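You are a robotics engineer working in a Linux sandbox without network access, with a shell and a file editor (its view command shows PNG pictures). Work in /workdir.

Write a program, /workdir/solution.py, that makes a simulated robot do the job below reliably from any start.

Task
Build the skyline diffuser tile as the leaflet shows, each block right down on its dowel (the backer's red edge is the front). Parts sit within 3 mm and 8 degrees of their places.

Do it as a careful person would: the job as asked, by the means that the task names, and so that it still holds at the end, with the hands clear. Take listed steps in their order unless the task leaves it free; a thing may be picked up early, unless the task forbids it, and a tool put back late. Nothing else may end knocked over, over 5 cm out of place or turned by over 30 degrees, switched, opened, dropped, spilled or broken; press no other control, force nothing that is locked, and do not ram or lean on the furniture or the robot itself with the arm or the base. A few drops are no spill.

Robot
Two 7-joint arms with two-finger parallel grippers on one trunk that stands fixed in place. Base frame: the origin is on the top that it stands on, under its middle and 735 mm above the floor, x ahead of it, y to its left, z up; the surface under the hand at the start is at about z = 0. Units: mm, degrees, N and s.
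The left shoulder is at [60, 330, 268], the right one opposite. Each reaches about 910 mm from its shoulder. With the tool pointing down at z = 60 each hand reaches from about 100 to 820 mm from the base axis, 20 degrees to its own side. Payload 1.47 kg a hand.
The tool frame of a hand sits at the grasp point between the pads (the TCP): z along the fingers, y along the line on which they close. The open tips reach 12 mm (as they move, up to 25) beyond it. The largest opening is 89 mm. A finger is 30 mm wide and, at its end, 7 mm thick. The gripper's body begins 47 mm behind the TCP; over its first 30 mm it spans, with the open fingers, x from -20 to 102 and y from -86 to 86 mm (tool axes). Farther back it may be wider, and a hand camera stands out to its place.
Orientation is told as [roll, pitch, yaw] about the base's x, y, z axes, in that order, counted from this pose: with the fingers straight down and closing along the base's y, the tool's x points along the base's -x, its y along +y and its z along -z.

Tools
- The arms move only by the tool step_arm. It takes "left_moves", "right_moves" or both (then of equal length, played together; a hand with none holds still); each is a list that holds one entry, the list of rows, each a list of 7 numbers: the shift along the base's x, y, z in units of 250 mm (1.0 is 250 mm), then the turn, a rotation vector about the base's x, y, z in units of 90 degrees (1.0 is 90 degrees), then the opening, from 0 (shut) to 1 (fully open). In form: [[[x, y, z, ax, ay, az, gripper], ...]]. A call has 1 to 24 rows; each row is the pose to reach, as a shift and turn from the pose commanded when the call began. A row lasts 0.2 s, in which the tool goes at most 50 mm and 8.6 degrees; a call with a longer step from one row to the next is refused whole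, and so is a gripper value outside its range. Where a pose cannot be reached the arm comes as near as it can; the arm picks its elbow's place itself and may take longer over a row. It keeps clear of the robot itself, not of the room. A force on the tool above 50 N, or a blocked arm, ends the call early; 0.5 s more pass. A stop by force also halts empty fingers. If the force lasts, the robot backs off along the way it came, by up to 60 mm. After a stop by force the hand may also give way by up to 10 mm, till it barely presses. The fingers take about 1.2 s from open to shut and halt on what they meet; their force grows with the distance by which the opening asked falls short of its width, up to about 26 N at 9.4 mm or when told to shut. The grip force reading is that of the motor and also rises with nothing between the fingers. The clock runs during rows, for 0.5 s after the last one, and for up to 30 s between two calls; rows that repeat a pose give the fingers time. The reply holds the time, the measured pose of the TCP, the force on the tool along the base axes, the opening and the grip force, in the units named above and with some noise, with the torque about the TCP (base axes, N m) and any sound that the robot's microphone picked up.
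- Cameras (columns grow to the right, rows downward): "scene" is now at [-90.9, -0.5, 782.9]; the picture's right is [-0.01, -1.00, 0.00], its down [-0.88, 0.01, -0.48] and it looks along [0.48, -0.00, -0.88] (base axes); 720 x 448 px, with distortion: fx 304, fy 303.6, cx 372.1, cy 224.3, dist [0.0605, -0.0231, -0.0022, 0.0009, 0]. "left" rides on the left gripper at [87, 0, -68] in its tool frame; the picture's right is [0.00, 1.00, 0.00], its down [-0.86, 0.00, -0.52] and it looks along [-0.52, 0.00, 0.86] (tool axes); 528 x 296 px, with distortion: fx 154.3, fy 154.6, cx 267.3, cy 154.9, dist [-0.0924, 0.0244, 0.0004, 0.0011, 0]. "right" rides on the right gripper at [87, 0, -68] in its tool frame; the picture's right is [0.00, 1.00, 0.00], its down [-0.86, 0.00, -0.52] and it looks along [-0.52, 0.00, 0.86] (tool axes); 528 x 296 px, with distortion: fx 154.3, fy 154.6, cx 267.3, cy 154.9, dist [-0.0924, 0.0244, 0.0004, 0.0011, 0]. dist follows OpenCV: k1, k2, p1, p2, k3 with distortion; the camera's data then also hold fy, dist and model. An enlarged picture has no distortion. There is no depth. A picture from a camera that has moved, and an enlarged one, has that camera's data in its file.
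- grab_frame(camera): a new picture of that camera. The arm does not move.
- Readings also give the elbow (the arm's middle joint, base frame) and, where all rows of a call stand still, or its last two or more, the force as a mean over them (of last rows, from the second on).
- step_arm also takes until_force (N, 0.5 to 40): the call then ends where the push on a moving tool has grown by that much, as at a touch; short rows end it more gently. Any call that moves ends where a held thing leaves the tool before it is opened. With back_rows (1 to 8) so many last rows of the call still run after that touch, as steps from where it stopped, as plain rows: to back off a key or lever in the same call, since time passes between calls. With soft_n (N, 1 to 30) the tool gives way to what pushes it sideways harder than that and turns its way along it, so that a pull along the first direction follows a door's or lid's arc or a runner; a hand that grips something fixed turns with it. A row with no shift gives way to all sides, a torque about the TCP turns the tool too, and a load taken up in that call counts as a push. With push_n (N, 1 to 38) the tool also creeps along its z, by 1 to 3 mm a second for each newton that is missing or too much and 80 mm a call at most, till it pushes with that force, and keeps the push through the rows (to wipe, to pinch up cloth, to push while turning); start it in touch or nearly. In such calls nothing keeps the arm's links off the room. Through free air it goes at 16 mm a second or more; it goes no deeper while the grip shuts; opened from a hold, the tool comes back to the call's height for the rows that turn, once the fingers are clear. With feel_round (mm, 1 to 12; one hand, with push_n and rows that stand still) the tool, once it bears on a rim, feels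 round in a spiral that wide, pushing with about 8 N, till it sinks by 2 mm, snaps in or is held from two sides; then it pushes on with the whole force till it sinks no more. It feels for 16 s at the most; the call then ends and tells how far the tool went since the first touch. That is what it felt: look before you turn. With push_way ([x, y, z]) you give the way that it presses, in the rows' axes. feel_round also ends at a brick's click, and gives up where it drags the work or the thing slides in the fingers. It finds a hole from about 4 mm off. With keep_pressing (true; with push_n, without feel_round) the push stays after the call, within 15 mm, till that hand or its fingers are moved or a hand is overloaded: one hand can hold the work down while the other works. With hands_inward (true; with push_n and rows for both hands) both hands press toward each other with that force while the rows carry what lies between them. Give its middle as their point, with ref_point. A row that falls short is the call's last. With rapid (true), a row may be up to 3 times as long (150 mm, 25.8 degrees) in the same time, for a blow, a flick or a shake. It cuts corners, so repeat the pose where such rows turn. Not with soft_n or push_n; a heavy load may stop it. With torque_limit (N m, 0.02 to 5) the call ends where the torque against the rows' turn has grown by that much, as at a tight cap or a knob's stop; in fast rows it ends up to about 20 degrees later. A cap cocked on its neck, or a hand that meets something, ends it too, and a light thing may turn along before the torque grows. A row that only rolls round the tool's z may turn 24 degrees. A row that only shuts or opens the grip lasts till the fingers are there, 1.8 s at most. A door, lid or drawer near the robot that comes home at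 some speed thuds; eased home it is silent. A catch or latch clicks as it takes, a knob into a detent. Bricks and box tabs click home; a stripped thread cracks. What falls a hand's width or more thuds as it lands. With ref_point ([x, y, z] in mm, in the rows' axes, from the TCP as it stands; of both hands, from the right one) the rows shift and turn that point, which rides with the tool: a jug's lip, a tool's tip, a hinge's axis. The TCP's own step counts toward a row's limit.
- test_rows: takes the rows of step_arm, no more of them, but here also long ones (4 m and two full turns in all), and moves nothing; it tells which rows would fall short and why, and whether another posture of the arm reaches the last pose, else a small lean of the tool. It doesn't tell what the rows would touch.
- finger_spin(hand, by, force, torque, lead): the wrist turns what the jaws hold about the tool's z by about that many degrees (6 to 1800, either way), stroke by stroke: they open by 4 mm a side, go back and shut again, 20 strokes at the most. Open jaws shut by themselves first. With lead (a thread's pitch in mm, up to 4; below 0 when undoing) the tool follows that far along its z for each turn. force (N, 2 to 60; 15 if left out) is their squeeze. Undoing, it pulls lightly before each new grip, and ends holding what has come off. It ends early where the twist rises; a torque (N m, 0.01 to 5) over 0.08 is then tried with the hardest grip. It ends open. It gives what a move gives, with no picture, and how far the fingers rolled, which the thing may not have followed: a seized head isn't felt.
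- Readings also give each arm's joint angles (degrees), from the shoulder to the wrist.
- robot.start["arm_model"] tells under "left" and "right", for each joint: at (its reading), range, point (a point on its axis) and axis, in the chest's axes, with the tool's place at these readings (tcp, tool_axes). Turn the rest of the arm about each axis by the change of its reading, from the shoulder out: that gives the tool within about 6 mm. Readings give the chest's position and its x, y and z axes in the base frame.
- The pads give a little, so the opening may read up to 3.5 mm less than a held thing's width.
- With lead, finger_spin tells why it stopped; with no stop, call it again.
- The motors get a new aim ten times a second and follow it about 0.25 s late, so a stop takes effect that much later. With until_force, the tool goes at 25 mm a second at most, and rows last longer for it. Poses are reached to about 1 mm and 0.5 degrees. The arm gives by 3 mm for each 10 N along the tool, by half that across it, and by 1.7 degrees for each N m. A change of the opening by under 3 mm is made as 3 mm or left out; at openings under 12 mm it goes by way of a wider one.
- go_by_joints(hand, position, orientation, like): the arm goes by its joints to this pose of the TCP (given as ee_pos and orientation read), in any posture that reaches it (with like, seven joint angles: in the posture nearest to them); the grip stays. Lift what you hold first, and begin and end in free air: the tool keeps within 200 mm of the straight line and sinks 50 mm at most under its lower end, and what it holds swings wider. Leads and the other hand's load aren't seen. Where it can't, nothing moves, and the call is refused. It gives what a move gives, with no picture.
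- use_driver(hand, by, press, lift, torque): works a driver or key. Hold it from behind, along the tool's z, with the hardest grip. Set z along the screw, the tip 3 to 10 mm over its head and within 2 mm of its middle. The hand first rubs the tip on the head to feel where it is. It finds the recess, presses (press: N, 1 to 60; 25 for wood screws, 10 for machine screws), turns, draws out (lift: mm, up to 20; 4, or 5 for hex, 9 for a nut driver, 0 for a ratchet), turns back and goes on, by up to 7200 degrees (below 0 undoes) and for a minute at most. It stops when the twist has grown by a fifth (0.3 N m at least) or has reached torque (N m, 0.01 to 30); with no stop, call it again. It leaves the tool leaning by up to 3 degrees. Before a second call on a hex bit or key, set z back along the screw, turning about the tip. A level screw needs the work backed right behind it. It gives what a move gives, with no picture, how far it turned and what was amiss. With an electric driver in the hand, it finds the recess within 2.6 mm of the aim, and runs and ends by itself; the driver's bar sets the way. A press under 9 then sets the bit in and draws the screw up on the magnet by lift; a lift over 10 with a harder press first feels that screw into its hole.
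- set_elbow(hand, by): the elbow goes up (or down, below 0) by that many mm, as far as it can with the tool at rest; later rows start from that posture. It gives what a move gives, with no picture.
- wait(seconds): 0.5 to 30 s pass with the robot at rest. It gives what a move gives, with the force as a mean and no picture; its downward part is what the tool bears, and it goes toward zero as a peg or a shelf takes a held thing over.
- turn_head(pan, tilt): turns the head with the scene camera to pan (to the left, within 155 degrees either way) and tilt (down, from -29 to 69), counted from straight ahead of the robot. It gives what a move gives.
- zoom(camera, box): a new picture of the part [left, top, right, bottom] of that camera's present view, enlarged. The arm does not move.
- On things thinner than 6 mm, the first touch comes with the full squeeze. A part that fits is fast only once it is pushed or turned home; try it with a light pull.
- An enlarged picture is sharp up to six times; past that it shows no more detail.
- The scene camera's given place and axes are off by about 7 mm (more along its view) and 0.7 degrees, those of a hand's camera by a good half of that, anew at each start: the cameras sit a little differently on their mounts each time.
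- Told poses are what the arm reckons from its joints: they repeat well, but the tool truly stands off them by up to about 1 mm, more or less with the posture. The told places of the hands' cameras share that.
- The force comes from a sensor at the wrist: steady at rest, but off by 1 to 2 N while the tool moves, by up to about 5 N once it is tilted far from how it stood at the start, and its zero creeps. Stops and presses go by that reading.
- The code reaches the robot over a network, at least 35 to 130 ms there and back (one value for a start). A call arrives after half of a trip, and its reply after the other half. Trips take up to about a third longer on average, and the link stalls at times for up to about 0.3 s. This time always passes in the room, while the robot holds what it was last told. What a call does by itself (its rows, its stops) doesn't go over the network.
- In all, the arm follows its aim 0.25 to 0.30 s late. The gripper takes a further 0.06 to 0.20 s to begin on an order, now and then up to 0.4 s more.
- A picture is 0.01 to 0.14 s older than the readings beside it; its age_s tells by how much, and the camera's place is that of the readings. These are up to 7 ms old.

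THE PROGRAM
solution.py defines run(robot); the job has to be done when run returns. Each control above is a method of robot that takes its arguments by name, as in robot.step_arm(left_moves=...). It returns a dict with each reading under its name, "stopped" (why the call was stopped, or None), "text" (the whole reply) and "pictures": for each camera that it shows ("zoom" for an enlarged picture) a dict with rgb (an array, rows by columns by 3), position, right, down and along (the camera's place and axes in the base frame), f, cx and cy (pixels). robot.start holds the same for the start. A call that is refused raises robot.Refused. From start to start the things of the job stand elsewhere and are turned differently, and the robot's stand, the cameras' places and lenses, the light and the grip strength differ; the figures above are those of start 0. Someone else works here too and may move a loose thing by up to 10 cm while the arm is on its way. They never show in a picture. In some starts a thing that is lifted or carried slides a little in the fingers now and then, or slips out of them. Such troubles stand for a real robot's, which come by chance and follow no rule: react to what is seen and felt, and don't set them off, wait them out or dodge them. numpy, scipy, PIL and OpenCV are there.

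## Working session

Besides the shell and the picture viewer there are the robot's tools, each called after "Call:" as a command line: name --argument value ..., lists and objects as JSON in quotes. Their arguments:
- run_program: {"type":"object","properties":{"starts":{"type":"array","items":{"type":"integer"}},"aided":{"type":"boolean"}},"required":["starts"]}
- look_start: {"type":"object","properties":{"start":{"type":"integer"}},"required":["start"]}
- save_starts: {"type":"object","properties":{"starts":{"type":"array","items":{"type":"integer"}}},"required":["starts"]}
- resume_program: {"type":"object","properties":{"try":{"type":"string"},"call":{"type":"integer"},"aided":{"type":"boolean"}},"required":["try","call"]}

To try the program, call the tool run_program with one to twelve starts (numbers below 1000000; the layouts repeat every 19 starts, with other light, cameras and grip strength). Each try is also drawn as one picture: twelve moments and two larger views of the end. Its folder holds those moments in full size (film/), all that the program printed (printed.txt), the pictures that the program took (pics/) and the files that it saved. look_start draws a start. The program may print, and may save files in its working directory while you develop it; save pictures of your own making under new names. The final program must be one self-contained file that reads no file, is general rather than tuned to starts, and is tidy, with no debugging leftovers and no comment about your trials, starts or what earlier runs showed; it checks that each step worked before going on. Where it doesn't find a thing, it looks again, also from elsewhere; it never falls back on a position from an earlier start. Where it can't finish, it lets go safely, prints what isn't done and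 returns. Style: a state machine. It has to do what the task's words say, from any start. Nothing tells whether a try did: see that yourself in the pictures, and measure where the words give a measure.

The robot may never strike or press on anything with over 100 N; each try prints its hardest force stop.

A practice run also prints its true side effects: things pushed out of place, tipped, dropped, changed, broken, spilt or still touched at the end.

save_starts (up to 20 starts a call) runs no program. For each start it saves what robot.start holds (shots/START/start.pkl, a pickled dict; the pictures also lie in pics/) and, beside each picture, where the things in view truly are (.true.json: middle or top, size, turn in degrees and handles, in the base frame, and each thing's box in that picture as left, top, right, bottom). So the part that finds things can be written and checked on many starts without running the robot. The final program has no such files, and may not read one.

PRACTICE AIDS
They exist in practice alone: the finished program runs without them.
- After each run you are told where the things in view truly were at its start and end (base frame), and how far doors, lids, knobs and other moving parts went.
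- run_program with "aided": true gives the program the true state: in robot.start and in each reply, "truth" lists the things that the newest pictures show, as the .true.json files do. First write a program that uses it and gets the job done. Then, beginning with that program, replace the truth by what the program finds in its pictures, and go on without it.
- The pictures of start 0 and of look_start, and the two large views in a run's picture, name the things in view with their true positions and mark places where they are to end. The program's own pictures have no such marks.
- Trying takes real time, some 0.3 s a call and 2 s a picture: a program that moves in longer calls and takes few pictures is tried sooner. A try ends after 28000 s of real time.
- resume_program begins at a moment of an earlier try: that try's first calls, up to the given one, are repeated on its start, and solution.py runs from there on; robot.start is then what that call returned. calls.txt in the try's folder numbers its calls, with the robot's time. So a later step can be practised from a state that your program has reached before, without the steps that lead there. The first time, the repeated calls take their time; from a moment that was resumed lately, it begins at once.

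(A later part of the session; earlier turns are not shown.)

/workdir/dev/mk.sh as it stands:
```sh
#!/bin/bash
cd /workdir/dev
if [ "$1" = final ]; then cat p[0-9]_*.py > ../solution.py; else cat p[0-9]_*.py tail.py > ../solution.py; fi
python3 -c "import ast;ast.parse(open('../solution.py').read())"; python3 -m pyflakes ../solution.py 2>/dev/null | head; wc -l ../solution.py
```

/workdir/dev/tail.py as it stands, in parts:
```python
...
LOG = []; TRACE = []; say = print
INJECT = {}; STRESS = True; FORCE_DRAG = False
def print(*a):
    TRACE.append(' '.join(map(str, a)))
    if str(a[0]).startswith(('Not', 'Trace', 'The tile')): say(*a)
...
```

Call:
run_program --starts '[152,153,154,155,156,157,158,159,160,161,162,163]'

```text
start 152: the program ran to its end; ended at 628 s after 336 calls; force stops 0; side effects: none; picture: runs/022_start152/film.png
truly, at the start (base frame, mm): three-inch tile block middle [357.0, 267.0, 38.0], turned -100.0 degrees; one-inch tile block middle [265.0, 200.0, 13.0], turned -128.0 degrees; four-inch tile block middle [463.0, 235.0, 51.0], turned -110.0 degrees; two-inch tile block middle [245.0, 271.0, 25.0], turned -97.0 degrees; four-inch tile block middle [377.0, -244.0, 51.0], turned -75.0 degrees; two-inch tile block middle [235.0, -245.0, 25.0], turned -67.0 degrees; three-inch tile block middle [305.0, -243.0, 38.0], turned -93.0 degrees; one-inch tile block middle [162.0, -78.0, 13.0], turned -114.0 degrees; one-inch tile block middle [362.0, 203.0, 13.0], turned -86.0 degrees; three-inch tile block middle [289.0, 336.0, 38.0], turned -125.0 degrees; two-inch tile block middle [426.0, 173.0, 25.0], turned -88.0 degrees; four-inch tile block middle [475.0, 319.0, 51.0], turned -76.0 degrees; two-inch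 tile block middle [427.0, -175.0, 25.0], turned -103.0 degrees; four-inch tile block middle [414.0, -340.0, 51.0], turned 19.0 degrees; one-inch tile block middle [225.0, -135.0, 13.0], turned -75.0 degrees; three-inch tile block middle [301.0, -329.0, 38.0], turned -130.0 degrees
truly, at the end (base frame, mm): three-inch tile block middle [404.0, 62.0, 50.0], turned -97.0 degrees; one-inch tile block middle [327.0, 70.0, 25.0], turned -97.0 degrees; four-inch tile block middle [366.0, 66.0, 63.0], turned -97.0 degrees; two-inch tile block middle [288.0, 75.0, 37.0], turned -97.0 degrees; four-inch tile block middle [314.0, -46.0, 63.0], turned -97.0 degrees; two-inch tile block middle [318.0, -7.0, 37.0], turned -96.0 degrees; three-inch tile block middle [274.0, -41.0, 50.0], turned -97.0 degrees; one-inch tile block middle [280.0, -3.0, 25.0], turned -97.0 degrees; one-inch tile block middle [400.0, 23.0, 25.0], turned -97.0 degrees; three-inch tile block middle [322.0, 32.0, 50.0], turned -7.0 degrees; two-inch tile block middle [362.0, 27.0, 37.0], turned -97.0 degrees; four-inch tile block middle [284.0, 36.0, 63.0], turned -97.0 degrees; two-inch tile block middle [391.0, -54.0, 37.0], turned -97.0 degrees; four-inch tile block middle [396.0, -15.0, 63.0], turned 84.0 degrees; one-inch tile block middle [353.0, -50.0, 25.0], turned -97.0 degrees; three-inch tile block middle [357.0, -11.0, 50.0], turned -96.0 degrees
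The tile is built: all sixteen blocks are down on their dowels.

start 153: the program ran to its end; ended at 590 s after 323 calls; force stops 0; side effects: none; picture: runs/022_start153/film.png
truly, at the start (base frame, mm): three-inch tile block middle [380.0, 271.0, 38.0], turned -88.0 degrees; one-inch tile block middle [287.0, 176.0, 13.0], turned -95.0 degrees; four-inch tile block middle [562.0, 200.0, 51.0], turned -86.0 degrees; two-inch tile block middle [201.0, 132.0, 25.0], turned -100.0 degrees; four-inch tile block middle [422.0, -270.0, 51.0], turned -118.0 degrees; two-inch tile block middle [203.0, -222.0, 25.0], turned 66.0 degrees; three-inch tile block middle [182.0, -114.0, 38.0], turned -102.0 degrees; one-inch tile block middle [247.0, -150.0, 13.0], turned -101.0 degrees; one-inch tile block middle [380.0, 145.0, 13.0], turned -90.0 degrees; three-inch tile block middle [310.0, 357.0, 38.0], turned -78.0 degrees; two-inch tile block middle [444.0, 154.0, 25.0], turned -105.0 degrees; four-inch tile block middle [499.0, 312.0, 51.0], turned -103.0 degrees; two-inch tile block middle [391.0, -192.0, 25.0], turned -127.0 degrees; four-inch tile block middle [482.0, -347.0, 51.0], turned -104.0 degrees; one-inch tile block middle [318.0, -185.0, 13.0], turned -92.0 degrees; three-inch tile block middle [195.0, -341.0, 38.0], turned 31.0 degrees
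truly, at the end (base frame, mm): three-inch tile block middle [404.0, 62.0, 50.0], turned -96.0 degrees; one-inch tile block middle [327.0, 70.0, 25.0], turned -96.0 degrees; four-inch tile block middle [283.0, 36.0, 63.0], turned -96.0 degrees; two-inch tile block middle [288.0, 75.0, 37.0], turned -97.0 degrees; four-inch tile block middle [313.0, -46.0, 63.0], turned -97.0 degrees; two-inch tile block middle [318.0, -7.0, 37.0], turned 84.0 degrees; three-inch tile block middle [274.0, -42.0, 50.0], turned -97.0 degrees; one-inch tile block middle [279.0, -2.0, 25.0], turned -97.0 degrees; one-inch tile block middle [400.0, 23.0, 25.0], turned -96.0 degrees; three-inch tile block middle [322.0, 31.0, 50.0], turned -97.0 degrees; two-inch tile block middle [361.0, 27.0, 37.0], turned -97.0 degrees; four-inch tile block middle [365.0, 66.0, 63.0], turned -96.0 degrees; two-inch tile block middle [391.0, -54.0, 37.0], turned -97.0 degrees; four-inch tile block middle [395.0, -16.0, 63.0], turned -97.0 degrees; one-inch tile block middle [352.0, -50.0, 25.0], turned -97.0 degrees; three-inch tile block middle [356.0, -12.0, 50.0], turned -7.0 degrees
The tile is built: all sixteen blocks are down on their dowels.

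start 154: the program ran to its end; ended at 717 s after 383 calls; force stops 0; side effects: none; picture: runs/022_start154/film.png
truly, at the start (base frame, mm): three-inch tile block middle [371.0, 248.0, 38.0], turned -74.0 degrees; one-inch tile block middle [246.0, 216.0, 13.0], turned -92.0 degrees; four-inch tile block middle [515.0, 168.0, 51.0], turned -100.0 degrees; two-inch tile block middle [285.0, 280.0, 25.0], turned -120.0 degrees; four-inch tile block middle [399.0, -262.0, 51.0], turned -100.0 degrees; two-inch tile block middle [205.0, -223.0, 25.0], turned -91.0 degrees; three-inch tile block middle [301.0, -253.0, 38.0], turned -35.0 degrees; one-inch tile block middle [184.0, -101.0, 13.0], turned -131.0 degrees; one-inch tile block middle [357.0, 166.0, 13.0], turned -129.0 degrees; three-inch tile block middle [355.0, 345.0, 38.0], turned 141.0 degrees; two-inch tile block middle [427.0, 170.0, 25.0], turned -92.0 degrees; four-inch tile block middle [454.0, 236.0, 51.0], turned 152.0 degrees; two-inch tile block middle [421.0, -164.0, 25.0], turned -126.0 degrees; four-inch tile block middle [475.0, -355.0, 51.0], turned -113.0 degrees; one-inch tile block middle [325.0, -157.0, 13.0], turned -83.0 degrees; three-inch tile block middle [223.0, -304.0, 38.0], turned -69.0 degrees
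truly, at the end (base frame, mm): three-inch tile block middle [323.0, 32.0, 50.0], turned -96.0 degrees; one-inch tile block middle [400.0, 23.0, 25.0], turned -97.0 degrees; four-inch tile block middle [395.0, -15.0, 63.0], turned -96.0 degrees; two-inch tile block middle [289.0, 76.0, 37.0], turned -97.0 degrees; four-inch tile block middle [314.0, -45.0, 63.0], turned -97.0 degrees; two-inch tile block middle [318.0, -6.0, 37.0], turned -97.0 degrees; three-inch tile block middle [275.0, -40.0, 50.0], turned -7.0 degrees; one-inch tile block middle [280.0, -2.0, 25.0], turned -97.0 degrees; one-inch tile block middle [327.0, 71.0, 25.0], turned -97.0 degrees; three-inch tile block middle [405.0, 62.0, 50.0], turned 173.0 degrees; two-inch tile block middle [362.0, 28.0, 37.0], turned -7.0 degrees; four-inch tile block middle [366.0, 67.0, 63.0], turned 173.0 degrees; two-inch tile block middle [392.0, -54.0, 37.0], turned -97.0 degrees; four-inch tile block middle [284.0, 37.0, 63.0], turned -97.0 degrees; one-inch tile block middle [353.0, -50.0, 25.0], turned -96.0 degrees; three-inch tile block middle [357.0, -10.0, 50.0], turned -97.0 degrees
The tile is built: all sixteen blocks are down on their dowels.

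start 155: the program ran to its end; ended at 671 s after 342 calls; force stops 0; side effects: none; picture: runs/022_start155/film.png
truly, at the start (base frame, mm): three-inch tile block middle [450.0, 251.0, 38.0], turned -77.0 degrees; one-inch tile block middle [292.0, 166.0, 13.0], turned -125.0 degrees; four-inch tile block middle [515.0, 208.0, 51.0], turned -75.0 degrees; two-inch tile block middle [249.0, 276.0, 25.0], turned -102.0 degrees; four-inch tile block middle [429.0, -244.0, 51.0], turned -82.0 degrees; two-inch tile block middle [103.0, -159.0, 25.0], turned -91.0 degrees; three-inch tile block middle [180.0, -140.0, 38.0], turned -97.0 degrees; one-inch tile block middle [260.0, -193.0, 13.0], turned -115.0 degrees; one-inch tile block middle [355.0, 175.0, 13.0], turned -97.0 degrees; three-inch tile block middle [473.0, 330.0, 38.0], turned 69.0 degrees; two-inch tile block middle [428.0, 169.0, 25.0], turned -108.0 degrees; four-inch tile block middle [589.0, 228.0, 51.0], turned -72.0 degrees; two-inch tile block middle [424.0, -170.0, 25.0], turned -103.0 degrees; four-inch tile block middle [389.0, -307.0, 51.0], turned -110.0 degrees; one-inch tile block middle [329.0, -171.0, 13.0], turned -105.0 degrees; three-inch tile block middle [249.0, -311.0, 38.0], turned -165.0 degrees
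truly, at the end (base frame, mm): three-inch tile block middle [405.0, 61.0, 50.0], turned -96.0 degrees; one-inch tile block middle [279.0, -3.0, 25.0], turned -96.0 degrees; four-inch tile block middle [366.0, 66.0, 63.0], turned -96.0 degrees; two-inch tile block middle [288.0, 74.0, 37.0], turned -96.0 degrees; four-inch tile block middle [313.0, -46.0, 63.0], turned -96.0 degrees; two-inch tile block middle [318.0, -7.0, 37.0], turned -96.0 degrees; three-inch tile block middle [275.0, -42.0, 50.0], turned -96.0 degrees; one-inch tile block middle [400.0, 23.0, 25.0], turned -96.0 degrees; one-inch tile block middle [327.0, 70.0, 25.0], turned -96.0 degrees; three-inch tile block middle [323.0, 31.0, 50.0], turned 84.0 degrees; two-inch tile block middle [362.0, 27.0, 37.0], turned -96.0 degrees; four-inch tile block middle [284.0, 36.0, 63.0], turned -96.0 degrees; two-inch tile block middle [391.0, -55.0, 37.0], turned -97.0 degrees; four-inch tile block middle [396.0, -16.0, 63.0], turned -96.0 degrees; one-inch tile block middle [353.0, -50.0, 25.0], turned -97.0 degrees; three-inch tile block middle [357.0, -12.0, 50.0], turned 174.0 degrees
The tile is built: all sixteen blocks are down on their dowels.

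start 156: the program ran to its end; ended at 716 s after 378 calls; force stops 0; side effects: none; picture: runs/022_start156/film.png
truly, at the start (base frame, mm): three-inch tile block middle [380.0, 262.0, 38.0], turned -118.0 degrees; one-inch tile block middle [302.0, 240.0, 13.0], turned -69.0 degrees; four-inch tile block middle [465.0, 250.0, 51.0], turned -91.0 degrees; two-inch tile block middle [193.0, 273.0, 25.0], turned -66.0 degrees; four-inch tile block middle [488.0, -218.0, 51.0], turned -50.0 degrees; two-inch tile block middle [111.0, -159.0, 25.0], turned -105.0 degrees; three-inch tile block middle [377.0, -247.0, 38.0], turned 98.0 degrees; one-inch tile block middle [182.0, -71.0, 13.0], turned -77.0 degrees; one-inch tile block middle [268.0, 152.0, 13.0], turned -77.0 degrees; three-inch tile block middle [413.0, 346.0, 38.0], turned -178.0 degrees; two-inch tile block middle [435.0, 177.0, 25.0], turned -84.0 degrees; four-inch tile block middle [491.0, 361.0, 51.0], turned -71.0 degrees; two-inch tile block middle [419.0, -151.0, 25.0], turned -83.0 degrees; four-inch tile block middle [435.0, -335.0, 51.0], turned -58.0 degrees; one-inch tile block middle [254.0, -160.0, 13.0], turned -100.0 degrees; three-inch tile block middle [236.0, -342.0, 38.0], turned -111.0 degrees
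truly, at the end (base frame, mm): three-inch tile block middle [404.0, 62.0, 50.0], turned -97.0 degrees; one-inch tile block middle [399.0, 24.0, 25.0], turned -97.0 degrees; four-inch tile block middle [365.0, 67.0, 63.0], turned -97.0 degrees; two-inch tile block middle [318.0, -6.0, 37.0], turned 83.0 degrees; four-inch tile block middle [395.0, -15.0, 63.0], turned -7.0 degrees; two-inch tile block middle [288.0, 75.0, 37.0], turned -97.0 degrees; three-inch tile block middle [274.0, -40.0, 50.0], turned 83.0 degrees; one-inch tile block middle [278.0, -2.0, 25.0], turned -97.0 degrees; one-inch tile block middle [326.0, 71.0, 25.0], turned -97.0 degrees; three-inch tile block middle [322.0, 32.0, 50.0], turned 173.0 degrees; two-inch tile block middle [361.0, 28.0, 37.0], turned -96.0 degrees; four-inch tile block middle [283.0, 37.0, 63.0], turned -97.0 degrees; two-inch tile block middle [391.0, -54.0, 37.0], turned -96.0 degrees; four-inch tile block middle [313.0, -45.0, 63.0], turned -7.0 degrees; one-inch tile block middle [352.0, -50.0, 25.0], turned -97.0 degrees; three-inch tile block middle [356.0, -10.0, 50.0], turned -97.0 degrees
The tile is built: all sixteen blocks are down on their dowels.

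start 157: the program ran to its end; ended at 584 s after 316 calls; force stops 0; side effects: none; picture: runs/022_start157/film.png
truly, at the start (base frame, mm): three-inch tile block middle [376.0, 263.0, 38.0], turned -89.0 degrees; one-inch tile block middle [164.0, 165.0, 13.0], turned -62.0 degrees; four-inch tile block middle [443.0, 237.0, 51.0], turned -85.0 degrees; two-inch tile block middle [170.0, 242.0, 25.0], turned -95.0 degrees; four-inch tile block middle [453.0, -201.0, 51.0], turned -59.0 degrees; two-inch tile block middle [276.0, -228.0, 25.0], turned -68.0 degrees; three-inch tile block middle [347.0, -247.0, 38.0], turned -88.0 degrees; one-inch tile block middle [234.0, -147.0, 13.0], turned -81.0 degrees; one-inch tile block middle [307.0, 198.0, 13.0], turned -68.0 degrees; three-inch tile block middle [322.0, 400.0, 38.0], turned -68.0 degrees; two-inch tile block middle [426.0, 179.0, 25.0], turned -91.0 degrees; four-inch tile block middle [486.0, 365.0, 51.0], turned -77.0 degrees; two-inch tile block middle [385.0, -169.0, 25.0], turned 44.0 degrees; four-inch tile block middle [462.0, -311.0, 51.0], turned -77.0 degrees; one-inch tile block middle [305.0, -165.0, 13.0], turned -93.0 degrees; three-inch tile block middle [197.0, -301.0, 38.0], turned -80.0 degrees
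truly, at the end (base frame, mm): three-inch tile block middle [404.0, 61.0, 50.0], turned -96.0 degrees; one-inch tile block middle [400.0, 22.0, 25.0], turned -96.0 degrees; four-inch tile block middle [366.0, 66.0, 63.0], turned -96.0 degrees; two-inch tile block middle [288.0, 75.0, 37.0], turned -96.0 degrees; four-inch tile block middle [396.0, -16.0, 63.0], turned -6.0 degrees; two-inch tile block middle [318.0, -7.0, 37.0], turned -97.0 degrees; three-inch tile block middle [275.0, -41.0, 50.0], turned -96.0 degrees; one-inch tile block middle [279.0, -3.0, 25.0], turned -96.0 degrees; one-inch tile block middle [327.0, 70.0, 25.0], turned -96.0 degrees; three-inch tile block middle [323.0, 31.0, 50.0], turned -97.0 degrees; two-inch tile block middle [361.0, 27.0, 37.0], turned -96.0 degrees; four-inch tile block middle [284.0, 36.0, 63.0], turned -97.0 degrees; two-inch tile block middle [391.0, -55.0, 37.0], turned 84.0 degrees; four-inch tile block middle [314.0, -46.0, 63.0], turned -96.0 degrees; one-inch tile block middle [352.0, -51.0, 25.0], turned -96.0 degrees; three-inch tile block middle [356.0, -12.0, 50.0], turned -97.0 degrees
The tile is built: all sixteen blocks are down on their dowels.

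start 158: the program ran to its end; ended at 646 s after 345 calls; force stops 0; side effects: none; picture: runs/022_start158/film.png
truly, at the start (base frame, mm): three-inch tile block middle [332.0, 319.0, 38.0], turned -84.0 degrees; one-inch tile block middle [124.0, 143.0, 13.0], turned 161.0 degrees; four-inch tile block middle [451.0, 246.0, 51.0], turned -101.0 degrees; two-inch tile block middle [140.0, 253.0, 25.0], turned -121.0 degrees; four-inch tile block middle [367.0, -210.0, 51.0], turned -99.0 degrees; two-inch tile block middle [101.0, -151.0, 25.0], turned -111.0 degrees; three-inch tile block middle [285.0, -188.0, 38.0], turned 99.0 degrees; one-inch tile block middle [207.0, -102.0, 13.0], turned -93.0 degrees; one-inch tile block middle [324.0, 198.0, 13.0], turned -91.0 degrees; three-inch tile block middle [363.0, 454.0, 38.0], turned 133.0 degrees; two-inch tile block middle [382.0, 220.0, 25.0], turned -79.0 degrees; four-inch tile block middle [464.0, 398.0, 51.0], turned -80.0 degrees; two-inch tile block middle [347.0, -97.0, 25.0], turned 174.0 degrees; four-inch tile block middle [355.0, -315.0, 51.0], turned -115.0 degrees; one-inch tile block middle [278.0, -127.0, 13.0], turned -76.0 degrees; three-inch tile block middle [179.0, -289.0, 38.0], turned -90.0 degrees
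truly, at the end (base frame, mm): three-inch tile block middle [354.0, 112.0, 50.0], turned -96.0 degrees; one-inch tile block middle [349.0, 74.0, 25.0], turned 173.0 degrees; four-inch tile block middle [316.0, 116.0, 63.0], turned -97.0 degrees; two-inch tile block middle [267.0, 44.0, 37.0], turned 173.0 degrees; four-inch tile block middle [263.0, 4.0, 63.0], turned -97.0 degrees; two-inch tile block middle [237.0, 126.0, 37.0], turned -97.0 degrees; three-inch tile block middle [224.0, 9.0, 50.0], turned 84.0 degrees; one-inch tile block middle [229.0, 48.0, 25.0], turned -97.0 degrees; one-inch tile block middle [276.0, 121.0, 25.0], turned -97.0 degrees; three-inch tile block middle [272.0, 82.0, 50.0], turned 173.0 degrees; two-inch tile block middle [311.0, 78.0, 37.0], turned -96.0 degrees; four-inch tile block middle [345.0, 35.0, 63.0], turned -96.0 degrees; two-inch tile block middle [341.0, -5.0, 37.0], turned 174.0 degrees; four-inch tile block middle [233.0, 87.0, 63.0], turned -96.0 degrees; one-inch tile block middle [301.0, 0.0, 25.0], turned -97.0 degrees; three-inch tile block middle [306.0, 39.0, 50.0], turned -97.0 degrees
The tile is built: all sixteen blocks are down on their dowels.

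start 159: the program ran to its end; ended at 874 s after 478 calls; force stops 0; side effects: none; picture: runs/022_start159/film.png
truly, at the start (base frame, mm): three-inch tile block middle [418.0, 256.0, 38.0], turned -103.0 degrees; one-inch tile block middle [250.0, 202.0, 13.0], turned -97.0 degrees; four-inch tile block middle [574.0, 205.0, 51.0], turned -91.0 degrees; two-inch tile block middle [202.0, 284.0, 25.0], turned -51.0 degrees; four-inch tile block middle [412.0, -238.0, 51.0], turned -100.0 degrees; two-inch tile block middle [193.0, -223.0, 25.0], turned -70.0 degrees; three-inch tile block middle [299.0, -237.0, 38.0], turned -72.0 degrees; one-inch tile block middle [192.0, -16.0, 13.0], turned -143.0 degrees; one-inch tile block middle [366.0, 164.0, 13.0], turned -116.0 degrees; three-inch tile block middle [370.0, 343.0, 38.0], turned -120.0 degrees; two-inch tile block middle [430.0, 187.0, 25.0], turned -105.0 degrees; four-inch tile block middle [563.0, 295.0, 51.0], turned -107.0 degrees; two-inch tile block middle [405.0, -138.0, 25.0], turned -102.0 degrees; four-inch tile block middle [397.0, -306.0, 51.0], turned -69.0 degrees; one-inch tile block middle [221.0, -133.0, 13.0], turned -82.0 degrees; three-inch tile block middle [236.0, -301.0, 38.0], turned -86.0 degrees
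truly, at the end (base frame, mm): three-inch tile block middle [404.0, 61.0, 50.0], turned -96.0 degrees; one-inch tile block middle [327.0, 70.0, 25.0], turned -97.0 degrees; four-inch tile block middle [283.0, 36.0, 63.0], turned -96.0 degrees; two-inch tile block middle [288.0, 75.0, 37.0], turned -7.0 degrees; four-inch tile block middle [313.0, -46.0, 63.0], turned -97.0 degrees; two-inch tile block middle [317.0, -7.0, 37.0], turned -96.0 degrees; three-inch tile block middle [274.0, -41.0, 50.0], turned -96.0 degrees; one-inch tile block middle [278.0, -3.0, 25.0], turned 173.0 degrees; one-inch tile block middle [399.0, 22.0, 25.0], turned -97.0 degrees; three-inch tile block middle [322.0, 31.0, 50.0], turned -96.0 degrees; two-inch tile block middle [361.0, 27.0, 37.0], turned -96.0 degrees; four-inch tile block middle [365.0, 66.0, 63.0], turned 174.0 degrees; two-inch tile block middle [390.0, -55.0, 37.0], turned -97.0 degrees; four-inch tile block middle [395.0, -16.0, 63.0], turned -7.0 degrees; one-inch tile block middle [351.0, -51.0, 25.0], turned -96.0 degrees; three-inch tile block middle [356.0, -12.0, 50.0], turned -97.0 degrees
The tile is built: all sixteen blocks are down on their dowels.

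start 160: the program ran to its end; ended at 780 s after 412 calls; force stops 0; side effects: none; picture: runs/022_start160/film.png
truly, at the start (base frame, mm): three-inch tile block middle [384.0, 250.0, 38.0], turned 173.0 degrees; one-inch tile block middle [247.0, 229.0, 13.0], turned -84.0 degrees; four-inch tile block middle [472.0, 265.0, 51.0], turned -95.0 degrees; two-inch tile block middle [172.0, 195.0, 25.0], turned -131.0 degrees; four-inch tile block middle [409.0, -263.0, 51.0], turned 21.0 degrees; two-inch tile block middle [313.0, -310.0, 25.0], turned 84.0 degrees; three-inch tile block middle [320.0, -240.0, 38.0], turned -85.0 degrees; one-inch tile block middle [168.0, -140.0, 13.0], turned -110.0 degrees; one-inch tile block middle [283.0, 158.0, 13.0], turned -75.0 degrees; three-inch tile block middle [336.0, 333.0, 38.0], turned -115.0 degrees; two-inch tile block middle [447.0, 201.0, 25.0], turned -103.0 degrees; four-inch tile block middle [454.0, 345.0, 51.0], turned -132.0 degrees; two-inch tile block middle [378.0, -179.0, 25.0], turned -92.0 degrees; four-inch tile block middle [387.0, -374.0, 51.0], turned -82.0 degrees; one-inch tile block middle [294.0, -127.0, 13.0], turned -88.0 degrees; three-inch tile block middle [217.0, -351.0, 38.0], turned -121.0 degrees
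truly, at the end (base frame, mm): three-inch tile block middle [405.0, 61.0, 50.0], turned 173.0 degrees; one-inch tile block middle [400.0, 22.0, 25.0], turned -97.0 degrees; four-inch tile block middle [365.0, 66.0, 63.0], turned -97.0 degrees; two-inch tile block middle [361.0, 27.0, 37.0], turned -97.0 degrees; four-inch tile block middle [314.0, -46.0, 63.0], turned -7.0 degrees; two-inch tile block middle [318.0, -7.0, 37.0], turned 83.0 degrees; three-inch tile block middle [275.0, -41.0, 50.0], turned -97.0 degrees; one-inch tile block middle [279.0, -3.0, 25.0], turned -97.0 degrees; one-inch tile block middle [327.0, 70.0, 25.0], turned -97.0 degrees; three-inch tile block middle [323.0, 32.0, 50.0], turned -97.0 degrees; two-inch tile block middle [288.0, 75.0, 37.0], turned -97.0 degrees; four-inch tile block middle [284.0, 36.0, 63.0], turned -97.0 degrees; two-inch tile block middle [391.0, -55.0, 37.0], turned -97.0 degrees; four-inch tile block middle [396.0, -16.0, 63.0], turned -97.0 degrees; one-inch tile block middle [352.0, -50.0, 25.0], turned -97.0 degrees; three-inch tile block middle [356.0, -12.0, 50.0], turned 173.0 degrees
The tile is built: all sixteen blocks are down on their dowels.

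start 161: the program ran to its end; ended at 692 s after 361 calls; force stops 0; side effects: none; picture: runs/022_start161/film.png
truly, at the start (base frame, mm): three-inch tile block middle [256.0, 265.0, 38.0], turned -101.0 degrees; one-inch tile block middle [156.0, 226.0, 13.0], turned -91.0 degrees; four-inch tile block middle [334.0, 253.0, 51.0], turned -98.0 degrees; two-inch tile block middle [122.0, 167.0, 25.0], turned -97.0 degrees; four-inch tile block middle [301.0, -259.0, 51.0], turned -108.0 degrees; two-inch tile block middle [22.0, -185.0, 25.0], turned -100.0 degrees; three-inch tile block middle [216.0, -251.0, 38.0], turned -94.0 degrees; one-inch tile block middle [67.0, -95.0, 13.0], turned -83.0 degrees; one-inch tile block middle [294.0, 167.0, 13.0], turned -96.0 degrees; three-inch tile block middle [337.0, 315.0, 38.0], turned -99.0 degrees; two-inch tile block middle [354.0, 164.0, 25.0], turned -86.0 degrees; four-inch tile block middle [458.0, 235.0, 51.0], turned -69.0 degrees; two-inch tile block middle [330.0, -175.0, 25.0], turned -93.0 degrees; four-inch tile block middle [326.0, -325.0, 51.0], turned -104.0 degrees; one-inch tile block middle [170.0, -175.0, 13.0], turned -96.0 degrees; three-inch tile block middle [245.0, -342.0, 38.0], turned -102.0 degrees
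truly, at the end (base frame, mm): three-inch tile block middle [223.0, 32.0, 50.0], turned -97.0 degrees; one-inch tile block middle [227.0, 70.0, 25.0], turned -97.0 degrees; four-inch tile block middle [266.0, 66.0, 63.0], turned -96.0 degrees; two-inch tile block middle [188.0, 75.0, 37.0], turned -96.0 degrees; four-inch tile block middle [296.0, -16.0, 63.0], turned -97.0 degrees; two-inch tile block middle [218.0, -7.0, 37.0], turned -97.0 degrees; three-inch tile block middle [175.0, -42.0, 50.0], turned -96.0 degrees; one-inch tile block middle [179.0, -3.0, 25.0], turned -96.0 degrees; one-inch tile block middle [300.0, 22.0, 25.0], turned 174.0 degrees; three-inch tile block middle [305.0, 62.0, 50.0], turned -97.0 degrees; two-inch tile block middle [261.0, 27.0, 37.0], turned -96.0 degrees; four-inch tile block middle [184.0, 36.0, 63.0], turned -97.0 degrees; two-inch tile block middle [291.0, -55.0, 37.0], turned -96.0 degrees; four-inch tile block middle [214.0, -46.0, 63.0], turned -97.0 degrees; one-inch tile block middle [252.0, -51.0, 25.0], turned -97.0 degrees; three-inch tile block middle [257.0, -12.0, 50.0], turned -97.0 degrees
The tile is built: all sixteen blocks are down on their dowels.

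start 162: the program ran to its end; ended at 723 s after 371 calls; force stops 0; side effects: none; picture: runs/022_start162/film.png
truly, at the start (base frame, mm): three-inch tile block middle [357.0, 169.0, 38.0], turned -87.0 degrees; one-inch tile block middle [271.0, 84.0, 13.0], turned -107.0 degrees; four-inch tile block middle [445.0, 170.0, 51.0], turned -95.0 degrees; two-inch tile block middle [166.0, 40.0, 25.0], turned -104.0 degrees; four-inch tile block middle [427.0, -339.0, 51.0], turned -108.0 degrees; two-inch tile block middle [115.0, -241.0, 25.0], turned -74.0 degrees; three-inch tile block middle [316.0, -339.0, 38.0], turned 34.0 degrees; one-inch tile block middle [126.0, -177.0, 13.0], turned -81.0 degrees; one-inch tile block middle [378.0, 98.0, 13.0], turned -137.0 degrees; three-inch tile block middle [324.0, 280.0, 38.0], turned -88.0 degrees; two-inch tile block middle [447.0, 78.0, 25.0], turned -111.0 degrees; four-inch tile block middle [457.0, 269.0, 51.0], turned -136.0 degrees; two-inch tile block middle [453.0, -231.0, 25.0], turned -117.0 degrees; four-inch tile block middle [382.0, -466.0, 51.0], turned -99.0 degrees; one-inch tile block middle [386.0, -273.0, 13.0], turned -69.0 degrees; three-inch tile block middle [301.0, -420.0, 38.0], turned -96.0 degrees
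truly, at the end (base frame, mm): three-inch tile block middle [403.0, -38.0, 50.0], turned -96.0 degrees; one-inch tile block middle [326.0, -30.0, 25.0], turned -97.0 degrees; four-inch tile block middle [365.0, -34.0, 63.0], turned -96.0 degrees; two-inch tile block middle [287.0, -25.0, 37.0], turned -96.0 degrees; four-inch tile block middle [313.0, -146.0, 63.0], turned -97.0 degrees; two-inch tile block middle [317.0, -107.0, 37.0], turned 174.0 degrees; three-inch tile block middle [356.0, -111.0, 50.0], turned -6.0 degrees; one-inch tile block middle [279.0, -103.0, 25.0], turned -97.0 degrees; one-inch tile block middle [399.0, -77.0, 25.0], turned -96.0 degrees; three-inch tile block middle [322.0, -68.0, 50.0], turned -96.0 degrees; two-inch tile block middle [360.0, -73.0, 37.0], turned -97.0 degrees; four-inch tile block middle [283.0, -64.0, 63.0], turned -97.0 degrees; two-inch tile block middle [390.0, -154.0, 37.0], turned -96.0 degrees; four-inch tile block middle [395.0, -115.0, 63.0], turned -96.0 degrees; one-inch tile block middle [352.0, -150.0, 25.0], turned -96.0 degrees; three-inch tile block middle [274.0, -142.0, 50.0], turned -96.0 degrees
The tile is built: all sixteen blocks are down on their dowels.

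start 163: the program ran to its end; ended at 669 s after 358 calls; force stops 0; side effects: none; picture: runs/022_start163/film.png
truly, at the start (base frame, mm): three-inch tile block middle [353.0, 263.0, 38.0], turned -88.0 degrees; one-inch tile block middle [283.0, 158.0, 13.0], turned -87.0 degrees; four-inch tile block middle [515.0, 257.0, 51.0], turned -116.0 degrees; two-inch tile block middle [211.0, 166.0, 25.0], turned -124.0 degrees; four-inch tile block middle [378.0, -257.0, 51.0], turned -123.0 degrees; two-inch tile block middle [188.0, -206.0, 25.0], turned -94.0 degrees; three-inch tile block middle [294.0, -253.0, 38.0], turned -86.0 degrees; one-inch tile block middle [127.0, -54.0, 13.0], turned -126.0 degrees; one-inch tile block middle [341.0, 157.0, 13.0], turned -96.0 degrees; three-inch tile block middle [317.0, 345.0, 38.0], turned -75.0 degrees; two-inch tile block middle [485.0, 190.0, 25.0], turned 89.0 degrees; four-inch tile block middle [448.0, 262.0, 51.0], turned -104.0 degrees; two-inch tile block middle [417.0, -142.0, 25.0], turned -97.0 degrees; four-inch tile block middle [303.0, -381.0, 51.0], turned -91.0 degrees; one-inch tile block middle [291.0, -176.0, 13.0], turned -100.0 degrees; three-inch tile block middle [215.0, -352.0, 38.0], turned -86.0 degrees
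truly, at the end (base frame, mm): three-inch tile block middle [405.0, 61.0, 50.0], turned -97.0 degrees; one-inch tile block middle [400.0, 22.0, 25.0], turned -96.0 degrees; four-inch tile block middle [365.0, 66.0, 63.0], turned -96.0 degrees; two-inch tile block middle [288.0, 75.0, 37.0], turned -96.0 degrees; four-inch tile block middle [314.0, -46.0, 63.0], turned -96.0 degrees; two-inch tile block middle [318.0, -7.0, 37.0], turned -96.0 degrees; three-inch tile block middle [275.0, -41.0, 50.0], turned -96.0 degrees; one-inch tile block middle [280.0, -3.0, 25.0], turned -96.0 degrees; one-inch tile block middle [327.0, 70.0, 25.0], turned -96.0 degrees; three-inch tile block middle [323.0, 32.0, 50.0], turned -96.0 degrees; two-inch tile block middle [361.0, 27.0, 37.0], turned 83.0 degrees; four-inch tile block middle [284.0, 36.0, 63.0], turned 174.0 degrees; two-inch tile block middle [391.0, -54.0, 37.0], turned -96.0 degrees; four-inch tile block middle [396.0, -16.0, 63.0], turned -96.0 degrees; one-inch tile block middle [352.0, -50.0, 25.0], turned -96.0 degrees; three-inch tile block middle [357.0, -11.0, 50.0], turned -96.0 degrees
The tile is built: all sixteen blocks are down on their dowels.
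```

```bash
cd /workdir/runs && cmp ../solution.py 022_start163/solution.py && cmp ../solution.py 021_start140/solution.py && echo same; python3 - <<'E'
import glob,re
for r in sorted(glob.glob('02[12]_*')):
    s=''.join({'step_arm':'s','go_by_joints':'g','zoom':'z','test_rows':'t'}.get(l.split()[-1],'?') for l in open(r+'/calls.txt') if l.split()[0].isdigit())
    eps=[(m.start()+1,s[max(0,m.start()-14):m.start()],m.group().count('z')) for m in re.finditer(r'(g+z){3,}',s) if m.start()>31 and m.end()<len(s)-4]
    print(r,len(s),'t',s.count('t'),eps)
E
```

```text
same
021_start140 309 t 16 []
021_start141 319 t 16 []
021_start142 362 t 22 []
021_start143 334 t 18 []
021_start144 314 t 16 []
021_start145 323 t 16 []
021_start146 311 t 16 []
021_start147 345 t 17 [(44, 'zzgztsszssssss', 5)]
021_start148 380 t 20 [(257, 'sssgztsszsssss', 6)]
021_start149 310 t 16 []
021_start150 314 t 16 []
021_start151 320 t 17 []
022_start152 336 t 17 []
022_start153 323 t 16 []
022_start154 383 t 20 [(192, 'ssgztsszssssss', 6)]
022_start155 342 t 17 [(45, 'zgztssszssssss', 5)]
022_start156 378 t 20 [(171, 'ssgztsszssssss', 5)]
022_start157 316 t 16 []
022_start158 345 t 20 []
022_start159 478 t 24 [(194, 'ssgztsszssssss', 6), (234, 'ssgztsszssssss', 5), (281, 'sszsssssgztsss', 7), (335, 'ssgztsszssssss', 5), (429, 'ssggztsszsssss', 5)]
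022_start160 412 t 22 [(143, 'ssgztsszssssss', 6), (361, 'sssgztsszsssss', 6)]
022_start161 361 t 22 []
022_start162 371 t 20 [(283, 'sssgztsszsssss', 5)]
022_start163 358 t 18 [(272, 'ssggztsszsssss', 6)]
```

```bash
cd /workdir/dev && cp ../solution.py /workdir/dev/final_021.py && sed -i 's/STRESS = True/STRESS = False/' tail.py && grep -n "STRESS =" tail.py && ./mk.sh
```

```text
7:INJECT = {}; STRESS = False; FORCE_DRAG = False
1967 ../solution.py
```

Call:
run_program --starts '[159,160,155,163]' --aided true

```text
start 159: the program ran to its end; ended at 830 s after 446 calls; force stops 0; side effects: none; picture: runs/023_start159/film.png
truly, at the start (base frame, mm): three-inch tile block middle [418.0, 256.0, 38.0], turned -103.0 degrees; one-inch tile block middle [250.0, 202.0, 13.0], turned -97.0 degrees; four-inch tile block middle [574.0, 205.0, 51.0], turned -91.0 degrees; two-inch tile block middle [202.0, 284.0, 25.0], turned -51.0 degrees; four-inch tile block middle [412.0, -238.0, 51.0], turned -100.0 degrees; two-inch tile block middle [193.0, -223.0, 25.0], turned -70.0 degrees; three-inch tile block middle [299.0, -237.0, 38.0], turned -72.0 degrees; one-inch tile block middle [192.0, -16.0, 13.0], turned -143.0 degrees; one-inch tile block middle [366.0, 164.0, 13.0], turned -116.0 degrees; three-inch tile block middle [370.0, 343.0, 38.0], turned -120.0 degrees; two-inch tile block middle [430.0, 187.0, 25.0], turned -105.0 degrees; four-inch tile block middle [563.0, 295.0, 51.0], turned -107.0 degrees; two-inch tile block middle [405.0, -138.0, 25.0], turned -102.0 degrees; four-inch tile block middle [397.0, -306.0, 51.0], turned -69.0 degrees; one-inch tile block middle [221.0, -133.0, 13.0], turned -82.0 degrees;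 three-inch tile block middle [236.0, -301.0, 38.0], turned -86.0 degrees
truly, at the end (base frame, mm): three-inch tile block middle [404.0, 61.0, 50.0], turned -97.0 degrees; one-inch tile block middle [327.0, 70.0, 25.0], turned -96.0 degrees; four-inch tile block middle [283.0, 36.0, 63.0], turned -96.0 degrees; two-inch tile block middle [288.0, 75.0, 37.0], turned -7.0 degrees; four-inch tile block middle [313.0, -46.0, 63.0], turned -96.0 degrees; two-inch tile block middle [317.0, -7.0, 37.0], turned 173.0 degrees; three-inch tile block middle [274.0, -42.0, 50.0], turned -97.0 degrees; one-inch tile block middle [278.0, -2.0, 25.0], turned 174.0 degrees; one-inch tile block middle [399.0, 22.0, 25.0], turned -96.0 degrees; three-inch tile block middle [322.0, 32.0, 50.0], turned -96.0 degrees; two-inch tile block middle [361.0, 27.0, 37.0], turned -96.0 degrees; four-inch tile block middle [365.0, 66.0, 63.0], turned 173.0 degrees; two-inch tile block middle [391.0, -55.0, 37.0], turned -96.0 degrees; four-inch tile block middle [395.0, -17.0, 63.0], turned -6.0 degrees; one-inch tile block middle [352.0, -51.0, 25.0], turned -96.0 degrees; three-inch tile block middle [356.0, -12.0, 50.0], turned -96.0 degrees
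The tile is built: all sixteen blocks are down on their dowels.
placed 16 real 726 cpu 63 87:gri>app 89:app>cho 164:car>los 221:car>los

start 160: the program ran to its end; ended at 803 s after 422 calls; force stops 1, the hardest at 50 N; side effects: none; picture: runs/023_start160/film.png
truly, at the start (base frame, mm): three-inch tile block middle [384.0, 250.0, 38.0], turned 173.0 degrees; one-inch tile block middle [247.0, 229.0, 13.0], turned -84.0 degrees; four-inch tile block middle [472.0, 265.0, 51.0], turned -95.0 degrees; two-inch tile block middle [172.0, 195.0, 25.0], turned -131.0 degrees; four-inch tile block middle [409.0, -263.0, 51.0], turned 21.0 degrees; two-inch tile block middle [313.0, -310.0, 25.0], turned 84.0 degrees; three-inch tile block middle [320.0, -240.0, 38.0], turned -85.0 degrees; one-inch tile block middle [168.0, -140.0, 13.0], turned -110.0 degrees; one-inch tile block middle [283.0, 158.0, 13.0], turned -75.0 degrees; three-inch tile block middle [336.0, 333.0, 38.0], turned -115.0 degrees; two-inch tile block middle [447.0, 201.0, 25.0], turned -103.0 degrees; four-inch tile block middle [454.0, 345.0, 51.0], turned -132.0 degrees; two-inch tile block middle [378.0, -179.0, 25.0], turned -92.0 degrees; four-inch tile block middle [387.0, -374.0, 51.0], turned -82.0 degrees; one-inch tile block middle [294.0, -127.0, 13.0], turned -88.0 degrees; three-inch tile block middle [217.0, -351.0, 38.0], turned -121.0 degrees
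truly, at the end (base frame, mm): three-inch tile block middle [404.0, 62.0, 50.0], turned 174.0 degrees; one-inch tile block middle [399.0, 23.0, 25.0], turned -96.0 degrees; four-inch tile block middle [283.0, 36.0, 63.0], turned -96.0 degrees; two-inch tile block middle [287.0, 74.0, 37.0], turned -96.0 degrees; four-inch tile block middle [314.0, -46.0, 63.0], turned -7.0 degrees; two-inch tile block middle [318.0, -7.0, 37.0], turned 84.0 degrees; three-inch tile block middle [274.0, -42.0, 50.0], turned -96.0 degrees; one-inch tile block middle [278.0, -3.0, 25.0], turned -96.0 degrees; one-inch tile block middle [326.0, 71.0, 25.0], turned -96.0 degrees; three-inch tile block middle [322.0, 32.0, 50.0], turned -97.0 degrees; two-inch tile block middle [361.0, 27.0, 37.0], turned -7.0 degrees; four-inch tile block middle [365.0, 66.0, 63.0], turned -96.0 degrees; two-inch tile block middle [391.0, -54.0, 37.0], turned -96.0 degrees; four-inch tile block middle [395.0, -16.0, 63.0], turned -96.0 degrees; one-inch tile block middle [352.0, -50.0, 25.0], turned -96.0 degrees; three-inch tile block middle [357.0, -11.0, 50.0], turned 174.0 degrees
The tile is built: all sixteen blocks are down on their dowels.
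placed 16 real 717 cpu 86 74:car>los 294:car>los 306:app>cho 333:car>rer 335:car>los 398:app>cho

start 155: the program ran to its end; ended at 634 s after 330 calls; force stops 0; side effects: none; picture: runs/023_start155/film.png
truly, at the start (base frame, mm): three-inch tile block middle [450.0, 251.0, 38.0], turned -77.0 degrees; one-inch tile block middle [292.0, 166.0, 13.0], turned -125.0 degrees; four-inch tile block middle [515.0, 208.0, 51.0], turned -75.0 degrees; two-inch tile block middle [249.0, 276.0, 25.0], turned -102.0 degrees; four-inch tile block middle [429.0, -244.0, 51.0], turned -82.0 degrees; two-inch tile block middle [103.0, -159.0, 25.0], turned -91.0 degrees; three-inch tile block middle [180.0, -140.0, 38.0], turned -97.0 degrees; one-inch tile block middle [260.0, -193.0, 13.0], turned -115.0 degrees; one-inch tile block middle [355.0, 175.0, 13.0], turned -97.0 degrees; three-inch tile block middle [473.0, 330.0, 38.0], turned 69.0 degrees; two-inch tile block middle [428.0, 169.0, 25.0], turned -108.0 degrees; four-inch tile block middle [589.0, 228.0, 51.0], turned -72.0 degrees; two-inch tile block middle [424.0, -170.0, 25.0], turned -103.0 degrees; four-inch tile block middle [389.0, -307.0, 51.0], turned -110.0 degrees; one-inch tile block middle [329.0, -171.0, 13.0], turned -105.0 degrees; three-inch tile block middle [249.0, -311.0, 38.0], turned -165.0 degrees
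truly, at the end (base frame, mm): three-inch tile block middle [404.0, 62.0, 50.0], turned -96.0 degrees; one-inch tile block middle [279.0, -3.0, 25.0], turned -96.0 degrees; four-inch tile block middle [365.0, 66.0, 63.0], turned -96.0 degrees; two-inch tile block middle [288.0, 75.0, 37.0], turned -96.0 degrees; four-inch tile block middle [314.0, -46.0, 63.0], turned -96.0 degrees; two-inch tile block middle [318.0, -7.0, 37.0], turned -96.0 degrees; three-inch tile block middle [275.0, -42.0, 50.0], turned -96.0 degrees; one-inch tile block middle [400.0, 23.0, 25.0], turned -96.0 degrees; one-inch tile block middle [326.0, 70.0, 25.0], turned -96.0 degrees; three-inch tile block middle [323.0, 32.0, 50.0], turned 84.0 degrees; two-inch tile block middle [361.0, 28.0, 37.0], turned -96.0 degrees; four-inch tile block middle [284.0, 36.0, 63.0], turned -96.0 degrees; two-inch tile block middle [391.0, -54.0, 37.0], turned -96.0 degrees; four-inch tile block middle [396.0, -15.0, 63.0], turned -96.0 degrees; one-inch tile block middle [352.0, -50.0, 25.0], turned -96.0 degrees; three-inch tile block middle [357.0, -11.0, 50.0], turned 174.0 degrees
The tile is built: all sixteen blocks are down on their dowels.
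placed 16 real 562 cpu 55 300:car>los

start 163: the program ran to its end; ended at 645 s after 349 calls; force stops 0; side effects: none; picture: runs/023_start163/film.png
truly, at the start (base frame, mm): three-inch tile block middle [353.0, 263.0, 38.0], turned -88.0 degrees; one-inch tile block middle [283.0, 158.0, 13.0], turned -87.0 degrees; four-inch tile block middle [515.0, 257.0, 51.0], turned -116.0 degrees; two-inch tile block middle [211.0, 166.0, 25.0], turned -124.0 degrees; four-inch tile block middle [378.0, -257.0, 51.0], turned -123.0 degrees; two-inch tile block middle [188.0, -206.0, 25.0], turned -94.0 degrees; three-inch tile block middle [294.0, -253.0, 38.0], turned -86.0 degrees; one-inch tile block middle [127.0, -54.0, 13.0], turned -126.0 degrees; one-inch tile block middle [341.0, 157.0, 13.0], turned -96.0 degrees; three-inch tile block middle [317.0, 345.0, 38.0], turned -75.0 degrees; two-inch tile block middle [485.0, 190.0, 25.0], turned 89.0 degrees; four-inch tile block middle [448.0, 262.0, 51.0], turned -104.0 degrees; two-inch tile block middle [417.0, -142.0, 25.0], turned -97.0 degrees; four-inch tile block middle [303.0, -381.0, 51.0], turned -91.0 degrees; one-inch tile block middle [291.0, -176.0, 13.0], turned -100.0 degrees; three-inch tile block middle [215.0, -352.0, 38.0], turned -86.0 degrees
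truly, at the end (base frame, mm): three-inch tile block middle [405.0, 61.0, 50.0], turned -97.0 degrees; one-inch tile block middle [400.0, 22.0, 25.0], turned -97.0 degrees; four-inch tile block middle [395.0, -16.0, 63.0], turned -97.0 degrees; two-inch tile block middle [289.0, 75.0, 37.0], turned -97.0 degrees; four-inch tile block middle [313.0, -46.0, 63.0], turned -97.0 degrees; two-inch tile block middle [318.0, -7.0, 37.0], turned -97.0 degrees; three-inch tile block middle [275.0, -41.0, 50.0], turned -97.0 degrees; one-inch tile block middle [280.0, -2.0, 25.0], turned -97.0 degrees; one-inch tile block middle [327.0, 70.0, 25.0], turned -97.0 degrees; three-inch tile block middle [323.0, 32.0, 50.0], turned -97.0 degrees; two-inch tile block middle [362.0, 27.0, 37.0], turned 83.0 degrees; four-inch tile block middle [366.0, 66.0, 63.0], turned -97.0 degrees; two-inch tile block middle [391.0, -55.0, 37.0], turned -97.0 degrees; four-inch tile block middle [284.0, 36.0, 63.0], turned -97.0 degrees; one-inch tile block middle [352.0, -50.0, 25.0], turned -97.0 degrees; three-inch tile block middle [357.0, -12.0, 50.0], turned -97.0 degrees
The tile is built: all sixteen blocks are down on their dowels.
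placed 16 real 572 cpu 47 57:gri>app 59:app>cho 149:gri>cho 296:car>los
```

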